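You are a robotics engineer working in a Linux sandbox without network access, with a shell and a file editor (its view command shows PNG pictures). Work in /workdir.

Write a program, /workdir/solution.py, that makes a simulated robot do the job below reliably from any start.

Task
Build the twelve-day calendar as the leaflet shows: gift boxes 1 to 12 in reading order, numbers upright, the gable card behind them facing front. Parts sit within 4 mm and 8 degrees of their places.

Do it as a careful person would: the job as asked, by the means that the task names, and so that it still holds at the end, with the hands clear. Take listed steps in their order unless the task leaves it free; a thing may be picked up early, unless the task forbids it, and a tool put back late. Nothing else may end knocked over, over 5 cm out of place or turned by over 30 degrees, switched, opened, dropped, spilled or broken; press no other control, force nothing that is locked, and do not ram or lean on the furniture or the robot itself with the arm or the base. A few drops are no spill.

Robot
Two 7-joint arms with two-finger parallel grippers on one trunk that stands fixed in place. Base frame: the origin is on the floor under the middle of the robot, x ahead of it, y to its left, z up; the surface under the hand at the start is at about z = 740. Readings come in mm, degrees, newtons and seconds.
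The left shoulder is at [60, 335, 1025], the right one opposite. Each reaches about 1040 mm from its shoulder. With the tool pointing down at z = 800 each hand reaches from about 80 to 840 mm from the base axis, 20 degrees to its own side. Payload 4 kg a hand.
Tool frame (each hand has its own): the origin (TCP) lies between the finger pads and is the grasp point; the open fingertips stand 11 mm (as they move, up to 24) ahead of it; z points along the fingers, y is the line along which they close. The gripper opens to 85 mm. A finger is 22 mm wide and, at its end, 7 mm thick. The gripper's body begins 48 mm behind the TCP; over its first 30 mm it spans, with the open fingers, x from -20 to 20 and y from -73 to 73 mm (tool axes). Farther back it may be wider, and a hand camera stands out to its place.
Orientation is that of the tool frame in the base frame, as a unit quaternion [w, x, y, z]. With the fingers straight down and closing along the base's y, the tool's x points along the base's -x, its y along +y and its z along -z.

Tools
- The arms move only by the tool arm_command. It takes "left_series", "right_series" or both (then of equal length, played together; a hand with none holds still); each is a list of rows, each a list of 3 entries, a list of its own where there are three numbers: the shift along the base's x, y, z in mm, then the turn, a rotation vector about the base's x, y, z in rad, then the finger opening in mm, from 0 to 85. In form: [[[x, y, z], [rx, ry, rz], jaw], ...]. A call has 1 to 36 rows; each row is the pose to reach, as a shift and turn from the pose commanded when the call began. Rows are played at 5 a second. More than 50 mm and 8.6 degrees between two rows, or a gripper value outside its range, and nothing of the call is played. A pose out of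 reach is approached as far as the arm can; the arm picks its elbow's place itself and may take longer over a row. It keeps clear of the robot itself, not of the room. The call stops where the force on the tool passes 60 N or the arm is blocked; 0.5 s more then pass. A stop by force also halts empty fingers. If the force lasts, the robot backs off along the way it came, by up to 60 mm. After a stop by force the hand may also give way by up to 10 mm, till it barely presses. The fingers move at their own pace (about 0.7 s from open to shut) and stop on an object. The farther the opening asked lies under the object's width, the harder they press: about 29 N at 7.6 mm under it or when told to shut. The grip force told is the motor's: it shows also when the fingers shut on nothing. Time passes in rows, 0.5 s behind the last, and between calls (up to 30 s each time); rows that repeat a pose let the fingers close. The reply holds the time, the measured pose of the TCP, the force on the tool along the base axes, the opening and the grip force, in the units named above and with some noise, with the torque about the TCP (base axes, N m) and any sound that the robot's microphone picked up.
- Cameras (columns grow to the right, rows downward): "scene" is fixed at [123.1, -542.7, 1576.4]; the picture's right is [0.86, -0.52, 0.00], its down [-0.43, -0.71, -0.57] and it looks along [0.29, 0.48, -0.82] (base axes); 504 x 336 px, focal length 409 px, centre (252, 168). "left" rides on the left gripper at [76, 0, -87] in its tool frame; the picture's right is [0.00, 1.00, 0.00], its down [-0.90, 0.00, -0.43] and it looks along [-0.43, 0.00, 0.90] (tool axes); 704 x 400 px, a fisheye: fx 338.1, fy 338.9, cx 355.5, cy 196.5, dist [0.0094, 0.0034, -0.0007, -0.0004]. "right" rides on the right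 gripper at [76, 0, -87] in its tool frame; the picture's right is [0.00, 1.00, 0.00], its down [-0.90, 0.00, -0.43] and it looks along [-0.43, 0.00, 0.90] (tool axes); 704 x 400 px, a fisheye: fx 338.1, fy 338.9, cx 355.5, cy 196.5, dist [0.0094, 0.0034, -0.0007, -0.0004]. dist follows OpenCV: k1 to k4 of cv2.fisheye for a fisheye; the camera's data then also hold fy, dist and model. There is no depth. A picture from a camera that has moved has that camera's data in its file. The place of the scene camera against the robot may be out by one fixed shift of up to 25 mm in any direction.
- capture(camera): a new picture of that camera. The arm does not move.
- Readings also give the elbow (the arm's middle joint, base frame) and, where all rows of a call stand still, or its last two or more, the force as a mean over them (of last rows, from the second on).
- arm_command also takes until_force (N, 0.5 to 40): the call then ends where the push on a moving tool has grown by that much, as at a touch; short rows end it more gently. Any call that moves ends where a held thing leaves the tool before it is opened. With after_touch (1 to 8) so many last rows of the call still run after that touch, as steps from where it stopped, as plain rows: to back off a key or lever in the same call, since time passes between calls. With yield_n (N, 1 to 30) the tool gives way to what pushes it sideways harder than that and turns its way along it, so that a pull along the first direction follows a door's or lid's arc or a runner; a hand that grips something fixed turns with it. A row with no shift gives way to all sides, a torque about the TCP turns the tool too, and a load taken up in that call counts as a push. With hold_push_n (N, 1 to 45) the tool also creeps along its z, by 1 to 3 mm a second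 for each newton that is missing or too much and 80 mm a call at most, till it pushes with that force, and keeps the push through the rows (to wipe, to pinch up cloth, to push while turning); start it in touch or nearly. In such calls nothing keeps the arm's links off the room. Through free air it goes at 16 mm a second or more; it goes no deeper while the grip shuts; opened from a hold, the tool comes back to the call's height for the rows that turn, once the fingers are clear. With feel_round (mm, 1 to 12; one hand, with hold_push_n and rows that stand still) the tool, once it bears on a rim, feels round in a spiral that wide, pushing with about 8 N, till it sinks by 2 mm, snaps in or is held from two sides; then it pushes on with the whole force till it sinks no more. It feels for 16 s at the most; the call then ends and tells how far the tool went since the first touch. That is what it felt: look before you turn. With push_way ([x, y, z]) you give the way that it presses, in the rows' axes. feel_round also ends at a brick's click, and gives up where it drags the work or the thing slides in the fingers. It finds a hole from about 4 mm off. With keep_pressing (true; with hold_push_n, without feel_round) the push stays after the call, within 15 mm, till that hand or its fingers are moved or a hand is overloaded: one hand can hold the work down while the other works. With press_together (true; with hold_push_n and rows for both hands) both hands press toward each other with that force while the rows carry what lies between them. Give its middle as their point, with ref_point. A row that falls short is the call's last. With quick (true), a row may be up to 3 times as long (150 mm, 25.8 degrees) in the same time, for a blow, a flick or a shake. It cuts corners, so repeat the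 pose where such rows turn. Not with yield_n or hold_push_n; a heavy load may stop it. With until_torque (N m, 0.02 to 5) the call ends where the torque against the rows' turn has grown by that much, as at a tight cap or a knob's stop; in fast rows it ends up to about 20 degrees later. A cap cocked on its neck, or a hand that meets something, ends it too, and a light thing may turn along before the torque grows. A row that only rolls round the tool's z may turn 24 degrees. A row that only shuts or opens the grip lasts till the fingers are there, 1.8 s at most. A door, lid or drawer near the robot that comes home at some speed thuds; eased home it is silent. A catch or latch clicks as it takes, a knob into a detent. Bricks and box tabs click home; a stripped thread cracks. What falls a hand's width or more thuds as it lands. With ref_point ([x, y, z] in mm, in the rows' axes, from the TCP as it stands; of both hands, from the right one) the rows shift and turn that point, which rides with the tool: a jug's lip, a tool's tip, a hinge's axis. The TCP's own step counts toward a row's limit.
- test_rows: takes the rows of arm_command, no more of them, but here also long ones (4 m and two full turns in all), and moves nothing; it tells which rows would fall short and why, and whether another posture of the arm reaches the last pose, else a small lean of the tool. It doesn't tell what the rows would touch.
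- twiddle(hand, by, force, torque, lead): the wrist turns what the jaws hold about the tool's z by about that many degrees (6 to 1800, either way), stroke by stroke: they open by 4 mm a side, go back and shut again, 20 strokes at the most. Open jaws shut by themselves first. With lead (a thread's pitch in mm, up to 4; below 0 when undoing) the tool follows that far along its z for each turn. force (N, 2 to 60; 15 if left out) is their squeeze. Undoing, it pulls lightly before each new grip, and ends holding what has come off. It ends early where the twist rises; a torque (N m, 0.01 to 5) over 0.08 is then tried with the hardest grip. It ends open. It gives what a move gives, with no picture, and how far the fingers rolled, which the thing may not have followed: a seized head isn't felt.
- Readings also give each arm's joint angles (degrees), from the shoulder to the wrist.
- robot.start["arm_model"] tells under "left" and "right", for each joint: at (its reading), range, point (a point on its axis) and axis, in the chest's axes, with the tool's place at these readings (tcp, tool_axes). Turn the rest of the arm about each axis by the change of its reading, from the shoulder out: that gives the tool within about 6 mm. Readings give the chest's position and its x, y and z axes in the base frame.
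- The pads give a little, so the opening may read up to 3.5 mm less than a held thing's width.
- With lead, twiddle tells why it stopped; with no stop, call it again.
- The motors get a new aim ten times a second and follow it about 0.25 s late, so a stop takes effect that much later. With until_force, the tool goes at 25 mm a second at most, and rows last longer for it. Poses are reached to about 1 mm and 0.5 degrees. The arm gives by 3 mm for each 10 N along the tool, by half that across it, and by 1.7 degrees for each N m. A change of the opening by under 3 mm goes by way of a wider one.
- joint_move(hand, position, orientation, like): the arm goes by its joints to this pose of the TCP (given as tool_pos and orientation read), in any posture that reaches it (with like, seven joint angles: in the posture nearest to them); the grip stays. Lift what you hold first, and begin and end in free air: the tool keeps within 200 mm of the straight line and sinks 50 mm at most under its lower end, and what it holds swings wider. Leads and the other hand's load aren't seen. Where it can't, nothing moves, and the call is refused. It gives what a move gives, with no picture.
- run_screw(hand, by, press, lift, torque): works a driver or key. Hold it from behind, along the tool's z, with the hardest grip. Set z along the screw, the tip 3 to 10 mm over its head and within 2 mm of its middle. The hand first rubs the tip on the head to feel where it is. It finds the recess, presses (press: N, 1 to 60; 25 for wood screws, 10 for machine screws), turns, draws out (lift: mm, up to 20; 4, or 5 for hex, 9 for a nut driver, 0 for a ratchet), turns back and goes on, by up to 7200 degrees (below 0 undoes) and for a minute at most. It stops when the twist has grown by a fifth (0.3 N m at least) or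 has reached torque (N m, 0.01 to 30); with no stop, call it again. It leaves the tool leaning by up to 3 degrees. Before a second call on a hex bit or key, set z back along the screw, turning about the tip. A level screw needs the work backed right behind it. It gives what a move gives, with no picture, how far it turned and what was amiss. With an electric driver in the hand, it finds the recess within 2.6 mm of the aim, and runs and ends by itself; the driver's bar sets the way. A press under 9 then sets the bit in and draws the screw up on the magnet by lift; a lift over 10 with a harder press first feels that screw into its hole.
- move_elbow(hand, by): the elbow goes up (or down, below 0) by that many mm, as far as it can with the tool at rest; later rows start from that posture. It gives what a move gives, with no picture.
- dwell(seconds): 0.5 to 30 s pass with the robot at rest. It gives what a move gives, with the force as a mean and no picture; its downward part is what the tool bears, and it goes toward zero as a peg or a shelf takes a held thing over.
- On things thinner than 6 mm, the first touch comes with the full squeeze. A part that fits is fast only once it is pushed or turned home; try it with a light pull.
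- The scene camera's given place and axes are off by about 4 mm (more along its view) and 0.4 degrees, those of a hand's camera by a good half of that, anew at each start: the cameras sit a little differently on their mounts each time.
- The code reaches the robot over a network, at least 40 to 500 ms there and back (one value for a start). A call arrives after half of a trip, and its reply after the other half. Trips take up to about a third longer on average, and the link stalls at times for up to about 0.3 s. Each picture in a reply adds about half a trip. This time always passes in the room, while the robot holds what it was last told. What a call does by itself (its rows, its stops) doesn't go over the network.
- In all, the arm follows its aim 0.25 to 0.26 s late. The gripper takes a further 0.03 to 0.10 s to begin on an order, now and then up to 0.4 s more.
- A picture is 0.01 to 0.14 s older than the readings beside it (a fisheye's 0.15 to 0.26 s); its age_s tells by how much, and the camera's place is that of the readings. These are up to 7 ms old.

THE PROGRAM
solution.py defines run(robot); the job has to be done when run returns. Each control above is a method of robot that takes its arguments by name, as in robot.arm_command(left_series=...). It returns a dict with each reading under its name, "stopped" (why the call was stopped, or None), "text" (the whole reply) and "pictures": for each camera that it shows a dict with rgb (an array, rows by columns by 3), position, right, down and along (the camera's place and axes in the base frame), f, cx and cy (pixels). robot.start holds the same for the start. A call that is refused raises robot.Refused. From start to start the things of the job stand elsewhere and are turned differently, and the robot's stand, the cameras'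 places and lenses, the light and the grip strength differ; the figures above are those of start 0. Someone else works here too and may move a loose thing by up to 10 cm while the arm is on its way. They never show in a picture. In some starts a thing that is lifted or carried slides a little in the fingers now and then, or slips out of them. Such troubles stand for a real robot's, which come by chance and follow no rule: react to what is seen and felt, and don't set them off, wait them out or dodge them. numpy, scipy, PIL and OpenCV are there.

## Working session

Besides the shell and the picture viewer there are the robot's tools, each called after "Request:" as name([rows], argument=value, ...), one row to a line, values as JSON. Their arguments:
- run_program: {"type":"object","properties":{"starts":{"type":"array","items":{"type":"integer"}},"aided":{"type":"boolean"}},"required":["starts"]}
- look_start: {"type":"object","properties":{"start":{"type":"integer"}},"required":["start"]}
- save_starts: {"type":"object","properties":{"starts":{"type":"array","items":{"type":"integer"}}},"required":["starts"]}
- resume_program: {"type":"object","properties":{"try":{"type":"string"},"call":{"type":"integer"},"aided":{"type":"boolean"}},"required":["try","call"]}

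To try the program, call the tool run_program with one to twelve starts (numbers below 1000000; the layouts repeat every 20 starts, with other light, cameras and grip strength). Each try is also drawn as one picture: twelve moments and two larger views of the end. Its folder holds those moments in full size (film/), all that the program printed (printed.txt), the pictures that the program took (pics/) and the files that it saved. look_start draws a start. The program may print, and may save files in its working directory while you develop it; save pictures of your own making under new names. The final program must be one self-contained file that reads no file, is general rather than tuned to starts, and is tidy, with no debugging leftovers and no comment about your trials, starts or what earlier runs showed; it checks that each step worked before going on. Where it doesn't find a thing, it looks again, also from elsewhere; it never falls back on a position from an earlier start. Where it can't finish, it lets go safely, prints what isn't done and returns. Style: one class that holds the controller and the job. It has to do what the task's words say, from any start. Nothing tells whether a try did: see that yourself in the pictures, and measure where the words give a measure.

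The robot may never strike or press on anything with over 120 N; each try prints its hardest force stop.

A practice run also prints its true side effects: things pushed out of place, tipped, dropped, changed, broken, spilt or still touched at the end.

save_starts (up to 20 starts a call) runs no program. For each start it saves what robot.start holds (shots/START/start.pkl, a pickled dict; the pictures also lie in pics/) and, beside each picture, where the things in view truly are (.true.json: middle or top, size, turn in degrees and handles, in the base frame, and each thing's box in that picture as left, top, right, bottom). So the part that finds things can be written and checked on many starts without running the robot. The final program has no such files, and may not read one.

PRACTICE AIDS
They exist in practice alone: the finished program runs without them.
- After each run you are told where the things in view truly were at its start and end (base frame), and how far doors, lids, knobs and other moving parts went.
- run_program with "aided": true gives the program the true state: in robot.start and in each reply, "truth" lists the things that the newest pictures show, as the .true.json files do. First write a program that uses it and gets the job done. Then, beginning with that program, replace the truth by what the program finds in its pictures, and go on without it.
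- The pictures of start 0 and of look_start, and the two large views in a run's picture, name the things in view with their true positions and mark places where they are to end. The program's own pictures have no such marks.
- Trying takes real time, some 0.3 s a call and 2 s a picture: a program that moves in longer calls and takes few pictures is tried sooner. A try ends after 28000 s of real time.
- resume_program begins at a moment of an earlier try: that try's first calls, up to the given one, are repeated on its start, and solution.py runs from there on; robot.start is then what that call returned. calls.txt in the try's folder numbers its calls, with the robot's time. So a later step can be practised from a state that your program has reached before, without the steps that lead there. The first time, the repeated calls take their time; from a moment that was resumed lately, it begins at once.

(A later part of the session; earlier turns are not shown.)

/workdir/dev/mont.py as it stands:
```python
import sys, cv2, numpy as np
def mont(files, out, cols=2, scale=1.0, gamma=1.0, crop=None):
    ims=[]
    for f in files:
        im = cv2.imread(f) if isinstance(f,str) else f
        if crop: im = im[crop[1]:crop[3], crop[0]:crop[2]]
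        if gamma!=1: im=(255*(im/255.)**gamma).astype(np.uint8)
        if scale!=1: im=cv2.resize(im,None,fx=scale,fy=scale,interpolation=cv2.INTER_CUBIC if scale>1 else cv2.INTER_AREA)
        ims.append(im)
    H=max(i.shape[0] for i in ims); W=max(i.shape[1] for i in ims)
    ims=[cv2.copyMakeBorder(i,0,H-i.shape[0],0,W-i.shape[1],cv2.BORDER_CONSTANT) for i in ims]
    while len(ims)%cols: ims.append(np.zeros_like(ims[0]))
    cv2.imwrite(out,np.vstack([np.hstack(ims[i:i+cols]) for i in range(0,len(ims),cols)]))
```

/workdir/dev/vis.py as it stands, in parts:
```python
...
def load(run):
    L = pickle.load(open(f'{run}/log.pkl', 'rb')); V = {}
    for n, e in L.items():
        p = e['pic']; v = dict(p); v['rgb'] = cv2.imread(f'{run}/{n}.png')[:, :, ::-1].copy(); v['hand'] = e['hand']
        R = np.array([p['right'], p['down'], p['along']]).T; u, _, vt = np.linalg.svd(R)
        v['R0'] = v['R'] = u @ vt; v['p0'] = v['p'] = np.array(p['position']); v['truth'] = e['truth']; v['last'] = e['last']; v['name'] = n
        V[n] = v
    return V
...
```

View /workdir/view/a.png

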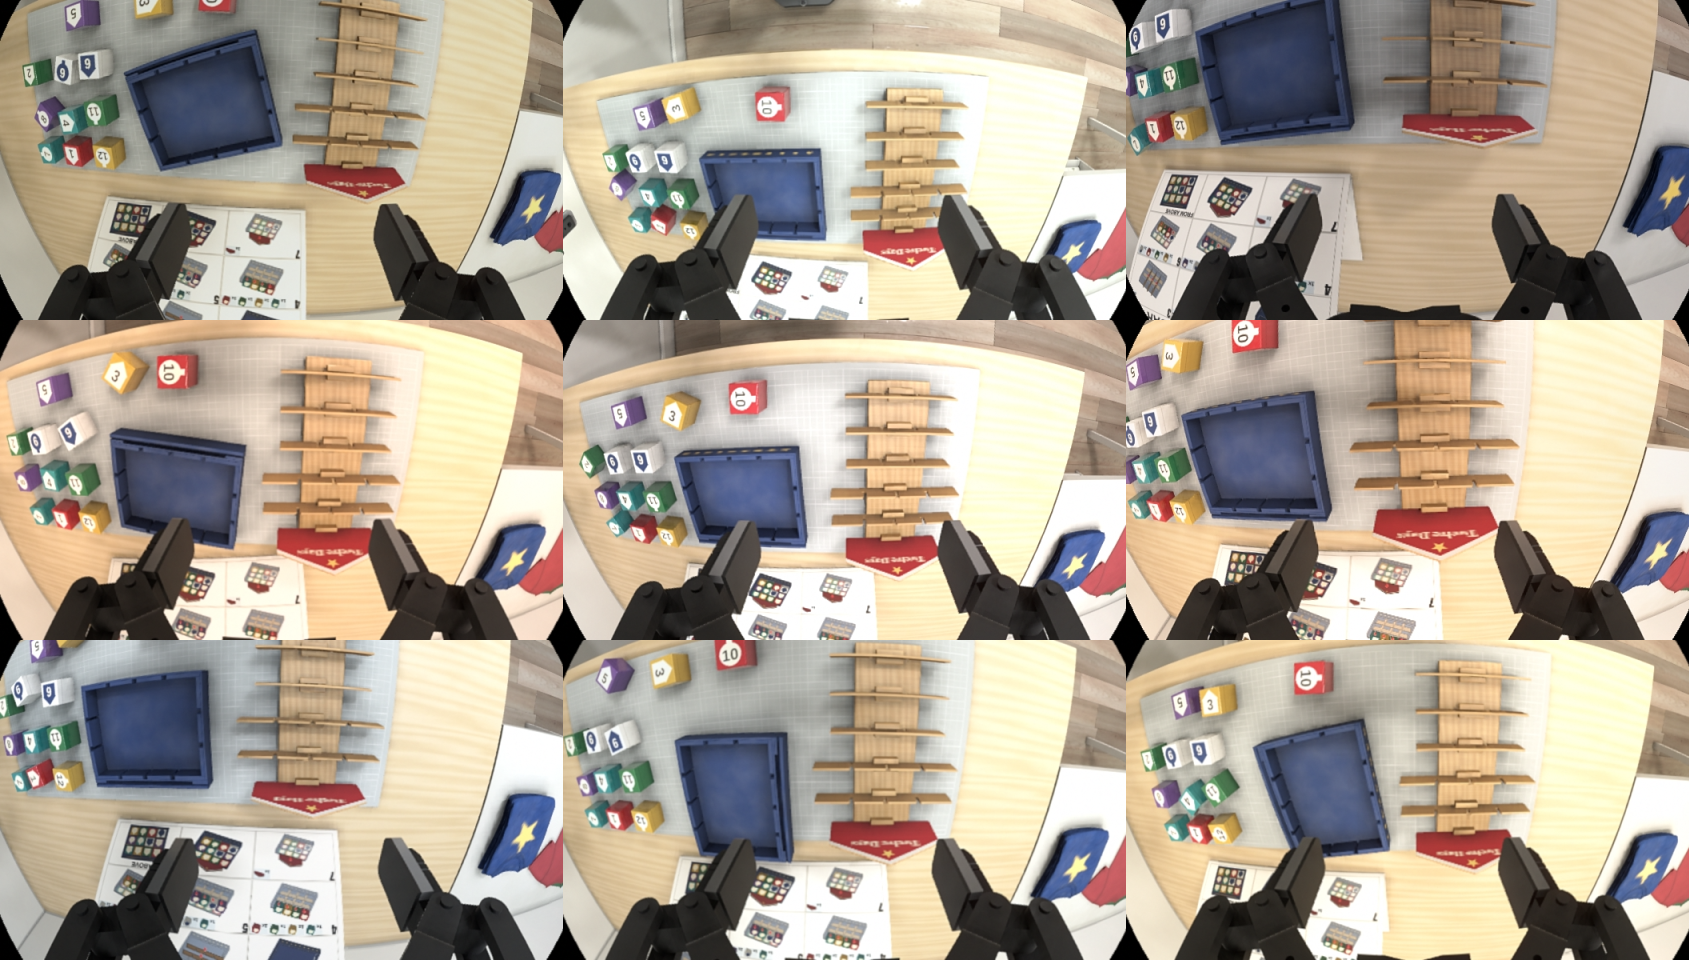

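```bash
cd /workdir; mkdir -p src; cat > src/a_head.py <<'EOF'
"""Builds the twelve-day calendar: dividers, numbered gift boxes, gable card.

Poses are 4x4 matrices in the base frame (mm, degrees). A hand's pose has z up along the
hand, the fingers closing along y and the camera on its -x side. A part's pose has x along
the reading direction and y toward the calendar's back. Its origin is the middle of the
underside (frame, dividers, card) or of the labelled top (boxes).
"""
from itertools import product
from types import SimpleNamespace

import cv2
import numpy as np
from scipy.ndimage import gaussian_filter1d
from scipy.optimize import linear_sum_assignment
from scipy.spatial.transform import Rotation

# Robot.
HANDS = ('left', 'right')
SHOULDER = {'left': np.array([60., 335., 1025.]), 'right': np.array([60., -335., 1025.])}
WRIST, ARM_REACH, WRIST_TURN = 310., 722., 160.
CAMERA = np.array([-76., 0., 87.])
TOOL_DOWN = np.diag([-1., 1., -1.])
TIP_BY_OPENING = ([0, 20, 44, 56, 70, 85], [24., 23.8, 21.8, 19.9, 16.2, 10.8])

# Kit, as the leaflet shows it.
MAT_Z = 746.
FLOOR, RIM, FRAME_X, FRAME_Y = 6., 36., 105.5, 87.
PITCH, GRID_Y, CARD_SLOT_Y = 49., -6., 77.5
BOX, BOX_HEIGHT = 43., 46.
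RACK_PITCH, RACK_BOARD = 50., 12.
RACK_ORDER = ('short', 'short', 'short', 'long', 'long', 'card')
PLATE_OUTLINE = {
    'long': [(99, 0), (102, 3), (102, 30)],
    'short': [(74, 0), (77, 3), (77, 30)],
    'card': [(77, 0), (80, 3), (80, 70), (0, 108)],
}
BOX_COLOUR = dict(enumerate(
    'red green yellow teal purple white teal purple white red green yellow'.split(), 1))
HUE = {'red': 356., 'yellow': 42., 'green': 133., 'teal': 183., 'purple': 262.}
HOUSE = [(0, 19.9), (17.8, 4.2), (15.7, 4.2), (15.7, -17.2), (-15.7, -17.2), (-15.7, 4.2),
         (-17.8, 4.2)]
DIGIT_STROKES = {
    '0': [[0, 7, 3, 6, 4.3, 2, 4.3, -2, 3, -6, 0, -7, -3, -6, -4.3, -2, -4.3, 2, -3, 6, 0, 7]],
    '1': [[-4.3, 4, .3, 7, .3, -7], [-4.3, -7, 5, -7]],
    '2': [[-4.2, 4, -2.7, 6.3, 0, 7, 2.8, 6.3, 4, 3.7, 3, 1, -2.5, -3.7, -4.3, -7, 4.7, -7]],
    '3': [[-4.2, 4.3, -2.5, 6.5, 0, 7, 2.8, 6.3, 3.9, 3.8, 2.6, 1.2, -1, .3, 3, -.8, 4.3, -3.6,
           3, -6.3, 0, -7, -2.8, -6.4, -4.4, -4]],
    '4': [[2.6, -7.3, 2.6, 7, -4.8, -3.6, 5.2, -3.6]],
    '5': [[3.9, 7, -3.3, 7, -3.8, .3, 0, 2, 3, 1, 4.3, -2.4, 3, -6, 0, -7, -2.8, -6.4, -4.3, -4.3]],
    '6': [[3.8, 5, 2.3, 6.7, 0, 7, -2.9, 5.3, -4.1, 0, -3.2, -5, 0, -7, 3, -6, 4.3, -2.6, 3, .9,
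           0, 1.9, -3.9, -.8]],
    '7': [[-4.5, 7, 4.3, 7, 1, 1.5, -.8, -3, -1.3, -7.3]],
    '8': [[0, .4, -3, 1.6, -3.9, 4, -2.7, 6.4, 0, 7.1, 2.7, 6.4, 3.9, 4, 3, 1.6, 0, .4, -3.2, -.9,
           -4.3, -3.5, -3, -6.3, 0, -7.1, 3, -6.3, 4.3, -3.5, 3.2, -.9, 0, .4]],
    '9': [[-3.8, -5, -2.3, -6.7, 0, -7, 2.9, -5.3, 4.1, 0, 3.2, 5, 0, 7, -3, 6, -4.3, 2.6, -3, -.9,
           0, -1.9, 3.9, .8]],
}

# Spread of the expected pose for a fit: x, y, z, yaw, pitch, roll.
FIXED = 1e-3
ON_TABLE = (20, 20, FIXED, 10, FIXED, FIXED)


def pose(x=0., y=0., z=0., yaw=0., pitch=0., roll=0.):
    matrix = np.eye(4)
    matrix[:3, :3] = Rotation.from_euler('ZYX', [yaw, pitch, roll], degrees=True).as_matrix()
    matrix[:3, 3] = x, y, z
    return matrix


def coords(matrix):
    """x, y, z, yaw, pitch and roll of a pose."""
    return np.r_[matrix[:3, 3], Rotation.from_matrix(matrix[:3, :3]).as_euler('ZYX', degrees=True)]


def offset(base, other):
    """The coordinates of one pose in the axes of another."""
    return coords(np.linalg.inv(base) @ other)


def placed(matrix, points):
    return np.asarray(points, float) @ matrix[:3, :3].T + matrix[:3, 3]


def wrap(angle):
    return (angle + 180.) % 360. - 180.


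def grid(xs, ys, zs=(0.,)):
    return np.array(list(product(xs, ys, zs)), float)


def solve(residual, spread, scale, start=None, steps=5):
    """Robust Gauss-Newton with a zero-mean prior; gives the solution and its residuals."""
    spread = np.array(spread, float)
    x = np.zeros(len(spread)) if start is None else start.copy()
    free = np.flatnonzero(spread > FIXED)
    for _ in range(steps):
        r = residual(x)
        slope = np.stack([(residual(x + .1 * np.eye(len(x))[i]) - r) / .1 for i in free], 1)
        weighted = slope.T / (scale ** 2 + r ** 2)
        prior = 1 / spread[free] ** 2
        x[free] -= np.linalg.solve(weighted @ slope + np.diag(prior), weighted @ r + prior * x[free])
    return x, residual(x)


FRAME_CORNERS = grid((-FRAME_X, FRAME_X), (-FRAME_Y, FRAME_Y), (0, RIM))
BOX_CORNERS = grid((-BOX / 2, BOX / 2), (-BOX / 2, BOX / 2), (-BOX_HEIGHT, 0))
PLATE_CORNERS = {kind: np.array([(side * x, y, z) for x, z in outline for side in (-1, 1)
                                 for y in (-1.5, 1.5)], float)
                 for kind, outline in PLATE_OUTLINE.items()}
LID_POINTS = grid(np.arange(-19.5, 20), np.arange(-19.5, 20))


class Calendar:
    """The controller of both arms and the job."""

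    def __init__(self, robot):
        self.robot = robot
        self.state = robot.start
        self.aim = {hand: self.hand_pose(hand) for hand in HANDS}
        self.jaw = {hand: 85. for hand in HANDS}
        self.mount = {hand: np.zeros(6) for hand in HANDS}
        self.white = {}
        self.labels = {number: self.draw_label(number) for number in BOX_COLOUR}
        self.label_bank = self.turned_labels()
        self.frame = None
        self.rack = None
        self.boxes = {}

EOF
cat > src/b_see.py <<'EOF'
    # ------------------------------------------------------------------ pictures

    def shoot(self, hand):
        return self.view_of(hand, self.robot.capture(camera=hand)['pictures'][hand])

    def view_of(self, hand, picture):
        """A picture with its camera model and a mask of the pixels that show the room."""
        given = np.eye(4)
        axes = np.array([picture['right'], picture['down'], picture['along']]).T
        given[:3, :3] = Rotation.from_matrix(axes).as_matrix()
        given[:3, 3] = picture['position']
        view = SimpleNamespace(
            hand=hand, given=given, eye=given @ pose(*self.mount[hand]), tool=self.hand_pose(hand),
            rgb=picture['rgb'].astype(np.float32), dist=picture['dist'],
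            focal=np.array([picture['f'], picture['fy']]),
            centre=np.array([picture['cx'], picture['cy']]))
        rows, columns = np.indices(view.rgb.shape[:2])
        view.free = (np.hypot(columns - view.centre[0], rows - view.centre[1]) < 345).astype(np.uint8)
        view.free[[0, 1, -2, -1]] = 0
        half = self.state[hand + '_grip_width'] / 2
        tip = -self.tip(2 * half)
        for side in (-1, 1):
            pad = grid((-12, 12), (side * half, side * (half + 8)), (tip, tip + 38))
            back = grid((-10, 10), (side * (half + 5), side * (half + 17)), (tip + 34,))
            knuckle = grid((-21, 21), (side * (half + 1), side * (half + 30)), (tip + 38,))
            root = grid((-21, 21), (side * 8, side * 73), (62,))
            self.hide(view, placed(view.tool, np.vstack([pad, back])))
            self.hide(view, placed(view.tool, np.vstack([knuckle, root])))
        self.hide(view, placed(view.tool, grid((-21, 21), (-30, 30), (48, 62))))
        if hand not in self.white:
            self.white[hand] = self.neutral_colour(view)
        view.rgb /= self.white[hand]
        return view

    def neutral_colour(self, view):
        """The camera's colour cast, from the least coloured part of the work area."""
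        colours, seen = self.colours(view, grid(range(300, 700, 6), range(-400, 400, 6), (MAT_Z,)))
        colours = colours[seen & (colours.min(1) > 60) & (colours.max(1) < 250)]
        white = np.ones(3, np.float32)
        if len(colours) < 200:
            return white
        for _ in range(3):
            tint = np.ptp(np.log(colours / white), axis=1)
            grey = colours[tint <= np.percentile(tint, 30)]
            white = np.median(grey / grey.mean(1, keepdims=True), axis=0)
        return white

    def hide(self, view, corners, margin=6):
        """Masks a convex body out of a view."""
        ring = self.outline(view, corners)
        steps = np.linspace(0, 1, 8, endpoint=False)[:, None]
        border = np.vstack([corners[a] + steps * (corners[b] - corners[a])
                            for a, b in zip(ring, np.roll(ring, -1))])
        polygon = [self.project(view, border).round().astype(np.int32)]
        cv2.fillPoly(view.free, polygon, 0)
        cv2.polylines(view.free, polygon, True, 0, 2 * margin)

    @staticmethod
    def project(view, points):
        local = (points - view.eye[:3, 3]) @ view.eye[:3, :3]
        radius = np.hypot(local[..., 0], local[..., 1]) + 1e-9
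        angle = np.minimum(np.arctan2(radius, local[..., 2]), 1.7)
        bent = angle * np.polyval([*view.dist[::-1], 1.], angle ** 2)
        return local[..., :2] * (bent / radius)[..., None] * view.focal + view.centre

    @staticmethod
    def pixels(view, spots):
        """Interpolated colours at picture coordinates, and which of them show the room."""
        height, width = view.free.shape
        u = np.clip(spots[..., 0], 0, width - 1.001)
        v = np.clip(spots[..., 1], 0, height - 1.001)
        i, j = v.astype(int), u.astype(int)
        a, b = (v - i)[..., None], (u - j)[..., None]
        upper = view.rgb[i, j] * (1 - b) + view.rgb[i, j + 1] * b
        lower = view.rgb[i + 1, j] * (1 - b) + view.rgb[i + 1, j + 1] * b
        seen = (view.free[i, j] > 0) & (u == spots[..., 0]) & (v == spots[..., 1])
        return upper * (1 - a) + lower * a, seen

    def colours(self, view, points):
        return self.pixels(view, self.project(view, points))

    @staticmethod
    def likeness(colours, material):
        """How much each colour looks like a material, from 0 to 1."""
        red, green, blue = np.moveaxis(np.log(colours + 4.), -1, 0)
        if material == 'blue':
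            return np.clip((np.minimum(blue - green, blue - red - .08) - .1) / .1, 0, 1)
        return np.clip((red - blue - .14) / .14, 0, 1)

    @staticmethod
    def floor_plan(centre, half, step, height):
        """Points of a level raster, x along the columns and y along the rows."""
        xs = centre[0] + np.arange(-half[0], half[0] + step / 2, step)
        ys = centre[1] + np.arange(-half[1], half[1] + step / 2, step)
        return np.stack(np.broadcast_arrays(xs[None, :], ys[:, None], height), -1)

    def search(self, views, material, height, inside, outside, step=3.):
        """The level pose at which a pattern of a material fits best, and its score (at most 1)."""
        plan = self.floor_plan((520, 0), (360, 600), step, height)
        total, count = np.zeros(plan.shape[:2]), np.zeros(plan.shape[:2])
        for view in views:
            colours, seen = self.colours(view, plan)
            weight = seen / np.linalg.norm(plan - view.eye[:3, 3], axis=-1) ** 6
            total += weight * (self.likeness(colours, material) - .5)
            count += weight
        evidence = cv2.GaussianBlur((total / (count + 1e-30)).astype(np.float32), (0, 0), .7)
        half = int(np.linalg.norm(outside, axis=1).max() / step) + 2
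        best = (-1., None)
        for yaw in range(0, 360, 3):
            kernel = np.zeros((2 * half + 1,) * 2, np.float32)
            for points, sign in ((inside, 1.), (outside, -1.)):
                cells = (placed(pose(yaw=yaw), points)[:, :2] / step).round().astype(int) + half
                np.add.at(kernel, (cells[:, 1], cells[:, 0]), sign / len(points))
            response = cv2.filter2D(evidence, -1, kernel, borderType=cv2.BORDER_CONSTANT)
            _, score, _, (column, row) = cv2.minMaxLoc(response)
            if score > best[0]:
                best = (score, pose(*plan[row, column], yaw))
        return best[1], best[0]

    # ------------------------------------------------------------------ outlines

    @staticmethod
    def outline(view, corners):
        """The corners on a convex body's outline, in order round it."""
        rays = corners - view.eye[:3, 3]
        rays /= np.linalg.norm(rays, axis=1, keepdims=True)
        ahead = rays.mean(0) / np.linalg.norm(rays.mean(0))
        across = np.cross(view.eye[:3, 1], ahead)
        flat = rays @ np.stack([across, np.cross(ahead, across)], 1)
        flat /= np.maximum(rays @ ahead, 1e-2)[:, None]
        return cv2.convexHull(1000 * flat.astype(np.float32), returnPoints=False).ravel()

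    def trace(self, view, where, corners, material, reach):
        """Looks across the expected outline of a part for the place where its material ends.

        Gives the outline's points (part axes), where they were seen, the outward directions
        in the picture, and how many points were in view.
        """
        ring = self.outline(view, placed(where, corners))
        points, ahead = [], []
        for a, b in zip(corners[ring], corners[np.roll(ring, -1)]):
            length = np.linalg.norm(np.diff(self.project(view, placed(where, [a, b])), axis=0))
            if length < 4:
                continue
            count = max(int(length / 4), 3)
            along = (np.arange(count) + 1.)[:, None] / (count + 1)
            points.append(a + along * (b - a))
            ahead.append(points[-1] + .001 * (b - a))
        points = np.vstack(points)
        spots = self.project(view, placed(where, points))
        tangent = self.project(view, placed(where, np.vstack(ahead))) - spots
        normal = tangent[:, ::-1] * [1, -1] / np.linalg.norm(tangent, axis=1, keepdims=True)
        steps = np.arange(-reach - 3, reach + 3.1, .5)
        colours, seen = self.pixels(view, spots[:, None] + steps[:, None] * normal[:, None])
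        change = np.linalg.norm(gaussian_filter1d(colours, 1.5, axis=1, order=1), axis=2)
        like = self.likeness(colours, material)
        ends = np.clip(np.roll(like, 4, 1) - np.roll(like, -5, 1), 0, 1)
        peak = (change >= np.roll(change, 1, 1)) & (change > np.roll(change, -1, 1))
        usable = peak & np.roll(seen, 4, 1) & np.roll(seen, -5, 1) & (np.abs(steps) <= reach)
        score = change * ends * usable * (1 - .4 * np.abs(steps) / reach)
        k, i = score.argmax(1).clip(1, len(steps) - 2), np.arange(len(points))
        before, top, after = change[i, k - 1], change[i, k], change[i, k + 1]
        shift = steps[k] + .25 * (before - after) / np.minimum(before - 2 * top + after, -1e-6)
        found = (score[i, k] > 1.5) & (ends[i, k] > .4)
        in_view = seen[:, np.abs(steps) <= 2.5].all(1).sum()
        return points[found], (spots + shift[:, None] * normal)[found], normal[found], in_view

    def misfit(self, view, where, traced):
        points, seen_at, normal, _ = traced
        return ((self.project(view, placed(where, points)) - seen_at) * normal).sum(1)

    def fit_outline(self, views, where, corners, material, spread, reaches=(12, 6, 3)):
        """Fits a part's pose to its outline; gives it and the share of the outline that agrees."""
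        x = np.zeros(7)
        for reach in reaches:
            traced = [self.trace(view, where @ pose(*x[:6]), corners, material, reach)
                      for view in views]

            def residual(x):
                return np.concatenate([self.misfit(view, where @ pose(*x[:6]), t)
                                       for view, t in zip(views, traced)]) + x[6]

            x, errors = solve(residual, [*spread, .1], reach / 5, x)
        share = (np.abs(errors) < 1.2).sum() / max(sum(t[3] for t in traced), 30)
        return where @ pose(*x[:6]), share

    def fit_mounts(self, views, hand):
        """Finds how a camera sits on its hand from views of the frame from several sides."""
        x, frame = np.zeros(13), self.frame
        spread = [20, 20, FIXED, 10, FIXED, FIXED, 2.5, 2.5, 2.5, .25, .25, .25, .2]

        def seat(x):
            for view in views:
                view.eye = view.given @ pose(*x[6:12])
            return frame @ pose(*x[:6])

        for reach in (14, 7, 3):
            traced = [self.trace(view, seat(x), FRAME_CORNERS, 'blue', reach) for view in views]

            def residual(x):
                where = seat(x)
                return np.concatenate([self.misfit(view, where, t)
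                                       for view, t in zip(views, traced)]) + x[12]

            x, errors = solve(residual, spread, reach / 5, x)
        if (np.abs(errors) < 1.2).sum() < .65 * sum(t[3] for t in traced):
            return False
        self.frame, self.mount[hand] = seat(x), x[6:12]
        return True

    def face_front(self, views, frame):
        """Of a frame pose and its half turn, the one with the card slot at the back."""
        along = np.arange(-70, 71, 7.)
        slot_ys = np.array([GRID_Y - PITCH / 2, GRID_Y + PITCH / 2])
        dark = np.vstack([grid(along, (CARD_SLOT_Y + 1.5,), (RIM,)), grid((-100, 100), slot_ys, (RIM,))])
        light = np.vstack([grid(along, (69,), (RIM,)), grid((-100, 100), -slot_ys, (RIM,))])

        def contrast(where):
            total = 0.
            for view in views:
                a, seen_a = self.colours(view, placed(where, light))
                b, seen_b = self.colours(view, placed(where, dark))
                total += np.clip(np.log((a[:, 2] + 4) / (b[:, 2] + 4)), -.4, .4)[seen_a & seen_b].sum()
            return total

        return max((frame, frame @ pose(yaw=180)), key=contrast)

    def spot_frame(self, views):
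        rim = np.vstack([grid(np.linspace(-98, 98, 40), (-81, 81)),
                         grid((-100, 100), np.linspace(-80, 80, 32))])
        frame, score = self.search(views, 'blue', MAT_Z + .7 * RIM, rim, rim * [1.2, 1.24, 1])
        frame[2, 3] = MAT_Z
        return frame if score > .5 else None

    def spot_rack(self, views, slots):
        """The rack with parts in the given slots; its origin is under the middle of its row."""
        inside = [grid((-15, 0, 15), np.arange(-135, 120, 10.))]
        outside = [grid((-65, -55, 55, 65), np.arange(-150, 101, RACK_PITCH))]
        for slot in slots:
            half = PLATE_OUTLINE[RACK_ORDER[slot]][1][0]
            y = (slot - 2.5) * RACK_PITCH
            if RACK_ORDER[slot] != 'card':
                xs = np.arange(45, half - 3, 3.)
                inside.append(grid(np.r_[xs, -xs], (y,)))
                outside.append(grid((-half - 14, -half - 8, half + 8, half + 14), (y,)))
        rack, score = self.search(views, 'wood', MAT_Z + RACK_BOARD + 15, np.vstack(inside),
                                  np.vstack(outside))
        rack[2, 3] = MAT_Z + RACK_BOARD
        return rack if score > .5 else None

    # ------------------------------------------------------------------ labels

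    @staticmethod
    def draw_label(number, scale=8):
        """A box's label and its number as two layers, 64 mm square at 4 pixels a mm."""
        def cells(points):
            return ((np.reshape(points, (-1, 2)) + 32) * scale * 16 - 8).round().astype(np.int32)

        shape, digits = np.zeros((2, 64 * scale, 64 * scale), np.uint8)
        if number <= 6:
            cv2.fillPoly(shape, [cells(HOUSE)], 255, shift=4)
        else:
            turn = np.linspace(0, 2 * np.pi, 60)
            cv2.fillPoly(shape, [cells(15.55 * np.c_[np.cos(turn), np.sin(turn)] + [0, -3])], 255,
                         shift=4)
            cv2.fillPoly(shape, [cells([-4, 8, -4, 18.2, 4, 18.2, 4, 8])], 255, shift=4)
        text = str(number)
        size = 1. if len(text) == 1 else .9
        for k, digit in enumerate(text):
            middle = [(k - (len(text) - 1) / 2) * 11.8, -4]
            strokes = [cells(np.reshape(s, (-1, 2)) * size + middle) for s in DIGIT_STROKES[digit]]
            cv2.polylines(digits, strokes, False, 255, round(2.3 * size * scale), shift=4)
        layers = np.dstack([shape, digits]).astype(np.float32) / 255
        return cv2.resize(layers, (256, 256), interpolation=cv2.INTER_AREA)

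    def label_layers(self, number, points, blur):
        layers = cv2.GaussianBlur(self.labels[number], (0, 0), 4 * blur)
        spots = ((points[..., :2] + 32) * 4 - .5).astype(np.float32).reshape(-1, points.shape[-2], 2)
        return cv2.remap(layers, spots, None, cv2.INTER_LINEAR).reshape(*points.shape[:-1], 2)

    def turned_labels(self):
        """Unit patterns of every label on a disc, for turns in steps of 6 degrees."""
        square = self.floor_plan((0, 0), (21, 21), 1.5, 0.)
        disc = np.hypot(square[..., 0], square[..., 1]) <= 21.1
        turned = np.stack([placed(pose(yaw=-yaw), square[disc]) for yaw in range(0, 360, 6)])
        bank = np.stack([self.label_layers(n, turned, .9) @ [1., -1.] for n in BOX_COLOUR])
        bank -= bank.mean(-1, keepdims=True)
        return disc, (bank / np.linalg.norm(bank, axis=-1, keepdims=True)).astype(np.float32)

    def fit_label(self, views, where, number, spread, blurs=(1.2, .6)):
        """Fits a box's pose to its label; gives it, the match (at most 1) and the body's colour."""
        x = np.zeros(6)
        sights = []
        for view in views:
            seen = self.colours(view, placed(where, LID_POINTS))[1]
            if seen.mean() > .7:
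                sights.append((view, seen))
        if not sights:
            return where, 0., None
        for blur in blurs:
            design = np.c_[np.ones(len(LID_POINTS)), self.label_layers(number, LID_POINTS, blur),
                           LID_POINTS[:, :2] / 20]
            models = [(view, LID_POINTS[seen], design[seen], np.linalg.pinv(design[seen]))
                      for view, seen in sights]

            def compare(x):
                for view, points, terms, inverse in models:
                    colours = self.colours(view, placed(where @ pose(*x), points))[0]
                    shades = inverse @ colours
                    yield colours - terms @ shades, terms[:, 1:3] @ shades[1:3], shades

            contrast = [np.linalg.norm(shades[1]) + 10 for _, _, shades in compare(x)]

            def residual(x):
                return np.concatenate([(error / c).ravel()
                                       for (error, _, _), c in zip(compare(x), contrast)])

            x, _ = solve(residual, spread, .2, x, steps=4)
        matches = [(pattern.var(0).sum() / (pattern.var(0).sum() + error.var(0).sum() + 30), shades)
                   for error, pattern, shades in compare(x)]
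        match, shades = max(matches, key=lambda m: m[0])
        return where @ pose(*x), match, shades

    @staticmethod
    def colour_match(shades, number):
        """How well a lid's fitted shades (body, label, number) suit a box, from 0 to 1."""
        body, label = shades[0], shades[0] + shades[1]
        if (BOX_COLOUR[number] == 'white') != (label.sum() < body.sum()):
            return 0.
        if BOX_COLOUR[number] == 'white':
            return 1.
        red, green, blue = body / np.maximum(label, 1) * [1., 1., .95]
        hue = np.degrees(np.arctan2(np.sqrt(3) * (green - blue), 2 * red - green - blue))
        return float(np.exp(-(wrap(hue - HUE[BOX_COLOUR[number]]) / 45) ** 2))

    def spot_boxes(self, view, height=MAT_Z + BOX_HEIGHT):
        """The upright boxes in a view, each with its pose and its score for every number."""
        disc, bank = self.label_bank
        span = min(1.25 * (view.eye[2, 3] - height), 420)
        plan = self.floor_plan(view.eye[:2, 3], (span, span), 1.5, height)
        colours, seen = self.colours(view, plan)
        pale = cv2.GaussianBlur(colours.min(-1).astype(np.float32), (0, 0), .5)
        area = disc.astype(np.float32)
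        mean = cv2.filter2D(pale, -1, area / area.sum())
        energy = cv2.filter2D(pale ** 2, -1, area) - area.sum() * mean ** 2
        strength = np.zeros_like(pale)
        for pattern in (*bank[:6, ::3].mean(0), *bank[6:, ::3].mean(0)):
            kernel = np.zeros_like(area)
            kernel[disc] = pattern / np.linalg.norm(pattern)
            strength = np.maximum(strength, np.abs(cv2.filter2D(pale, -1, kernel)))
        strength /= np.sqrt(np.maximum(energy, 0) + area.sum() * 8 ** 2)
        strength *= cv2.filter2D(seen.astype(np.float32), -1, area / area.sum(),
                                 borderType=cv2.BORDER_CONSTANT) > .97
        windows = np.lib.stride_tricks.sliding_window_view(np.pad(pale, 16, 'edge'), disc.shape)
        signs = np.array([-1. if colour == 'white' else 1. for colour in BOX_COLOUR.values()])
        found = []
        for _ in range(30):
            _, best, _, (column, row) = cv2.minMaxLoc(strength)
            if best < .6:
                break
            cv2.circle(strength, (column, row), 8, 0, -1)
            patches = windows[row:row + 5, column:column + 5][..., disc].reshape(-1, disc.sum())
            patches = patches - patches.mean(1, keepdims=True)
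            fits = bank @ (patches / np.linalg.norm(patches, axis=1, keepdims=True)).T
            fits *= signs[:, None, None]
            index, turn, shift = np.unravel_index(fits.argmax(), fits.shape)
            if fits.max() < .68:
                continue
            centre = plan[row, column] + 1.5 * np.array([shift % 5 - 2, shift // 5 - 2, 0])
            where, match, shades = self.fit_label([view], pose(*centre, 6. * turn), index + 1,
                                                  ON_TABLE)
            if match < .7:
                continue
            cv2.circle(strength, (column, row), 22, 0, -1)
            reading = fits.max((1, 2)) - fits.max()
            scores = {n: match * self.colour_match(shades, n) * np.exp(6 * reading[n - 1])
                      for n in BOX_COLOUR}
            found.append(SimpleNamespace(where=where, scores=scores))
        return found

    def name_boxes(self, views, height=MAT_Z + BOX_HEIGHT):
        """Numbers and poses of the boxes in some views, each number given once."""
        places = []
        for box in sorted((box for view in views for box in self.spot_boxes(view, height)),
                          key=lambda box: -max(box.scores.values())):
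            if all(np.linalg.norm(offset(p.where, box.where)[:2]) > 30 for p in places):
                places.append(box)
        if not places:
            return {}
        table = np.array([list(place.scores.values()) for place in places])
        return {int(k + 1): places[i].where for i, k in zip(*linear_sum_assignment(-table))
                if table[i, k] > .4}

    # ------------------------------------------------------------------ readings

    def hand_pose(self, hand):
        w, x, y, z = self.state[hand + '_orientation']
        matrix = pose(*self.state[hand + '_tool_pos'])
        matrix[:3, :3] = Rotation.from_quat([x, y, z, w]).as_matrix() @ TOOL_DOWN
        return matrix

    @staticmethod
    def tip(opening):
        """How far the fingertips stand ahead of the TCP."""
        return float(np.interp(opening, *TIP_BY_OPENING))

EOF
cat > dev/off.py <<'EOF'
import sys, pickle, json, time, cv2, numpy as np, types, glob
sys.path.insert(0,'/workdir/dev')
from mont import mont
np.set_printoptions(suppress=True,linewidth=200,precision=2)
src=''.join(open(f).read() for f in sorted(glob.glob('/workdir/src/*.py')))
open('/tmp/core.py','w').write(src); sys.path.insert(0,'/tmp')
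from core import *
def shot(s):
    d=pickle.load(open(f'/workdir/shots/{s}/start.pkl','rb'))
    c=Calendar(types.SimpleNamespace(start=d))
    T=json.load(open(f'/workdir/shots/{s}/pics/000_scene.true.json'))['things']
    return c,[c.view_of(h,d['pictures'][h]) for h in HANDS],T
def logged(run,c=None):
    L=pickle.load(open(f'/workdir/runs/{run}/log.pkl','rb'))
    c=c or Calendar(types.SimpleNamespace(start=list(L.values())[0]['last']))
    def get(n):
        e=L[n]; c.state=e['last']; p=dict(e['pic']); p['rgb']=cv2.imread(f'/workdir/runs/{run}/{n}.png')[:,:,::-1].copy()
        if 'mount' in e: c.mount=e['mount']; c.white=dict(e['white'])
        return c.view_of(e['hand'],p)
    return c,get,L
def img(v,mask=True):
    im=np.clip(v.rgb,0,255).astype(np.uint8)[:,:,::-1].copy()
    if mask:
        cs,_=cv2.findContours(v.free,cv2.RETR_LIST,cv2.CHAIN_APPROX_NONE); cv2.drawContours(im,cs,-1,(0,255,0),1)
    return im
def draw(c,v,im,where,corners,col=(0,0,255),k=1):
    W=placed(where,corners); ring=c.outline(v,W)
    for a,b in zip(ring,np.roll(ring,-1)):
        uv=(c.project(v,W[a]+np.linspace(0,1,15)[:,None]*(W[b]-W[a]))+.5)*k-.5
        cv2.polylines(im,[(uv*16).astype(np.int32)],False,col,1,cv2.LINE_AA,4)
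EOF
cat > dev/t5.py <<'EOF'
from off import *
for s in range(int(sys.argv[1]),int(sys.argv[2])):
    t=time.time(); c,V,T=shot(s)
    F=[t for t in T if t['name']=='calendar frame'][0]; C=[t for t in T if t['name']=='gable card'][0]
    fr=c.spot_frame(V); e='none'
    if fr is not None:
        f2,sh=c.fit_outline(V,fr,FRAME_CORNERS,'blue',ON_TABLE); f2=c.face_front(V,f2)
        tp=pose(*F['centre'][:2],746,F['yaw']); e=(offset(tp,fr)[:2].round(0),offset(tp,f2)[[0,1,3]].round(0),round(sh,2))
    rk=c.spot_rack(V,range(6)); r='none'
    if rk is not None: r=offset(pose(*C['centre'][:2],758,C['yaw']),rk@pose(0,125))[[0,1,3]].round(0)
    B=c.name_boxes(V); TB=[t for t in T if t['name']=='gift box']
    err=np.array([offset(pose(*TB[n-1]['centre'][:2],792,TB[n-1]['yaw']),w)[[0,1,3]] for n,w in B.items() if n<=9])
    print(s,*e,'rack',r,'miss',[n for n in range(1,13) if n not in B],'maxerr',np.abs(err).max(0).round(0),'%.0fs'%(time.time()-t))
EOF
cd dev; (python3 t5.py 0 15 > /tmp/o1 2>&1 &  python3 t5.py 15 30 > /tmp/o2 2>&1; wait); cat /tmp/o1 /tmp/o2
```

```text
0 [ 8. -1.] [ 4. -2. -0.] 0.76 rack [ 3. -0. -1.] miss [2, 3, 5, 9, 10] maxerr [7. 3. 0.] 3s
1 [2. 1.] [2. 1. 0.] 0.82 rack [ 4.  2. -1.] miss [] maxerr [3. 2. 1.] 3s
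2 [1. 2.] [1. 1. 0.] 0.84 rack [ 2.  1. -0.] miss [7, 8] maxerr [1. 3. 1.] 3s
3 [-4. -0.] [ 1. -1. -0.] 0.59 rack [-1. -0. -0.] miss [] maxerr [3. 3. 1.] 3s
4 [2. 4.] [3. 2. 0.] 0.9 rack [ 5. -2. -2.] miss [3, 5] maxerr [333. 289.  58.] 3s
5 [-2.  0.] [1. 1. 0.] 0.59 rack [-4. -1.  2.] miss [] maxerr [4. 2. 1.] 3s
6 [2. 3.] [-1.  3.  1.] 0.37 rack [ 7.  1. -1.] miss [] maxerr [3. 3. 1.] 3s
7 [2. 3.] [-0.  2. -0.] 0.53 rack [-2. -1.  1.] miss [] maxerr [3. 3. 1.] 3s
8 [0. 0.] [  -0.    2. -180.] 0.52 rack [ 5. -2. -1.] miss [] maxerr [5. 5. 0.] 3s
9 [ 1. -4.] [ 1. -3. -0.] 0.85 rack [-0.  2.  1.] miss [] maxerr [3. 3. 1.] 3s
10 [0. 3.] [-2.  3.  1.] 0.48 rack [ 0. -0.  0.] miss [] maxerr [3. 4. 1.] 3s
11 [ 3. -0.] [ 2. -1. -0.] 0.69 rack [17. 52. -1.] miss [3, 5, 6] maxerr [2. 4. 1.] 3s
12 [ 1. -2.] [-0. -3.  1.] 0.52 rack [-5. -4.  2.] miss [5] maxerr [7. 7. 1.] 3s
13 [1. 1.] [ 0. -0.  0.] 0.91 rack [ 3. -1. -1.] miss [9] maxerr [2. 2. 1.] 3s
14 [5. 3.] [ 4.  0. -1.] 0.54 rack [3. 2. 1.] miss [5] maxerr [3. 4. 1.] 3s
15 [0. 0.] [-0.  0. -0.] 0.68 rack [ 4.  2. -0.] miss [5] maxerr [2. 2. 1.] 3s
16 [-4.  2.] [-4.  1.  0.] 0.89 rack [ 4. -2.  1.] miss [] maxerr [4. 2. 1.] 3s
17 [ 4. -1.] [ 1. -1.  1.] 0.51 rack [ 3. -6. -1.] miss [10] maxerr [2. 5. 2.] 3s
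18 [-2. -1.] [ 1. -1.  0.] 1.0 rack [ 3. -0. -1.] miss [] maxerr [2. 2. 2.] 3s
19 [-2. -2.] [-2. -5. -0.] 0.78 rack [-2. -8. -0.] miss [] maxerr [8. 7. 1.] 3s
20 [2. 2.] [ 2. -0.  0.] 0.72 rack [ 3. -0. -1.] miss [9] maxerr [4. 1. 1.] 3s
21 [-1.  1.] [1. 2. 0.] 0.73 rack [ 1. -1. -1.] miss [] maxerr [4. 5. 1.] 3s
22 [ 7. -4.] [ 2. -6.  0.] 0.64 rack [ 8. -5. -0.] miss [] maxerr [5. 7. 1.] 3s
23 [-1.  2.] [-1.  1. -1.] 0.82 rack [ 2. -0. -0.] miss [] maxerr [5. 5. 1.] 3s
24 [ 0. -0.] [1. 1. 0.] 0.44 rack [-2.  1.  1.] miss [5] maxerr [8. 1. 1.] 3s
25 [ 1. -0.] [ 1. -2. -0.] 0.49 rack [ 6.  2. -1.] miss [7] maxerr [  4.  10. 177.] 3s
26 [-1.  3.] [ 1.  3. -1.] 0.62 rack [-6.  2.  1.] miss [7] maxerr [2. 3. 1.] 3s
27 [ 2. -0.] [-4. -2. -0.] 0.51 rack [ 1. -1.  1.] miss [] maxerr [4. 3. 1.] 3s
28 [-3.  0.] [-4. -2.  0.] 0.55 rack [ 5. -5. -1.] miss [] maxerr [4. 4. 2.] 3s
29 [ 1. -1.] [ 1. -1. -0.] 0.72 rack [-0.  2.  1.] miss [7, 8] maxerr [1. 6. 1.] 3s
```

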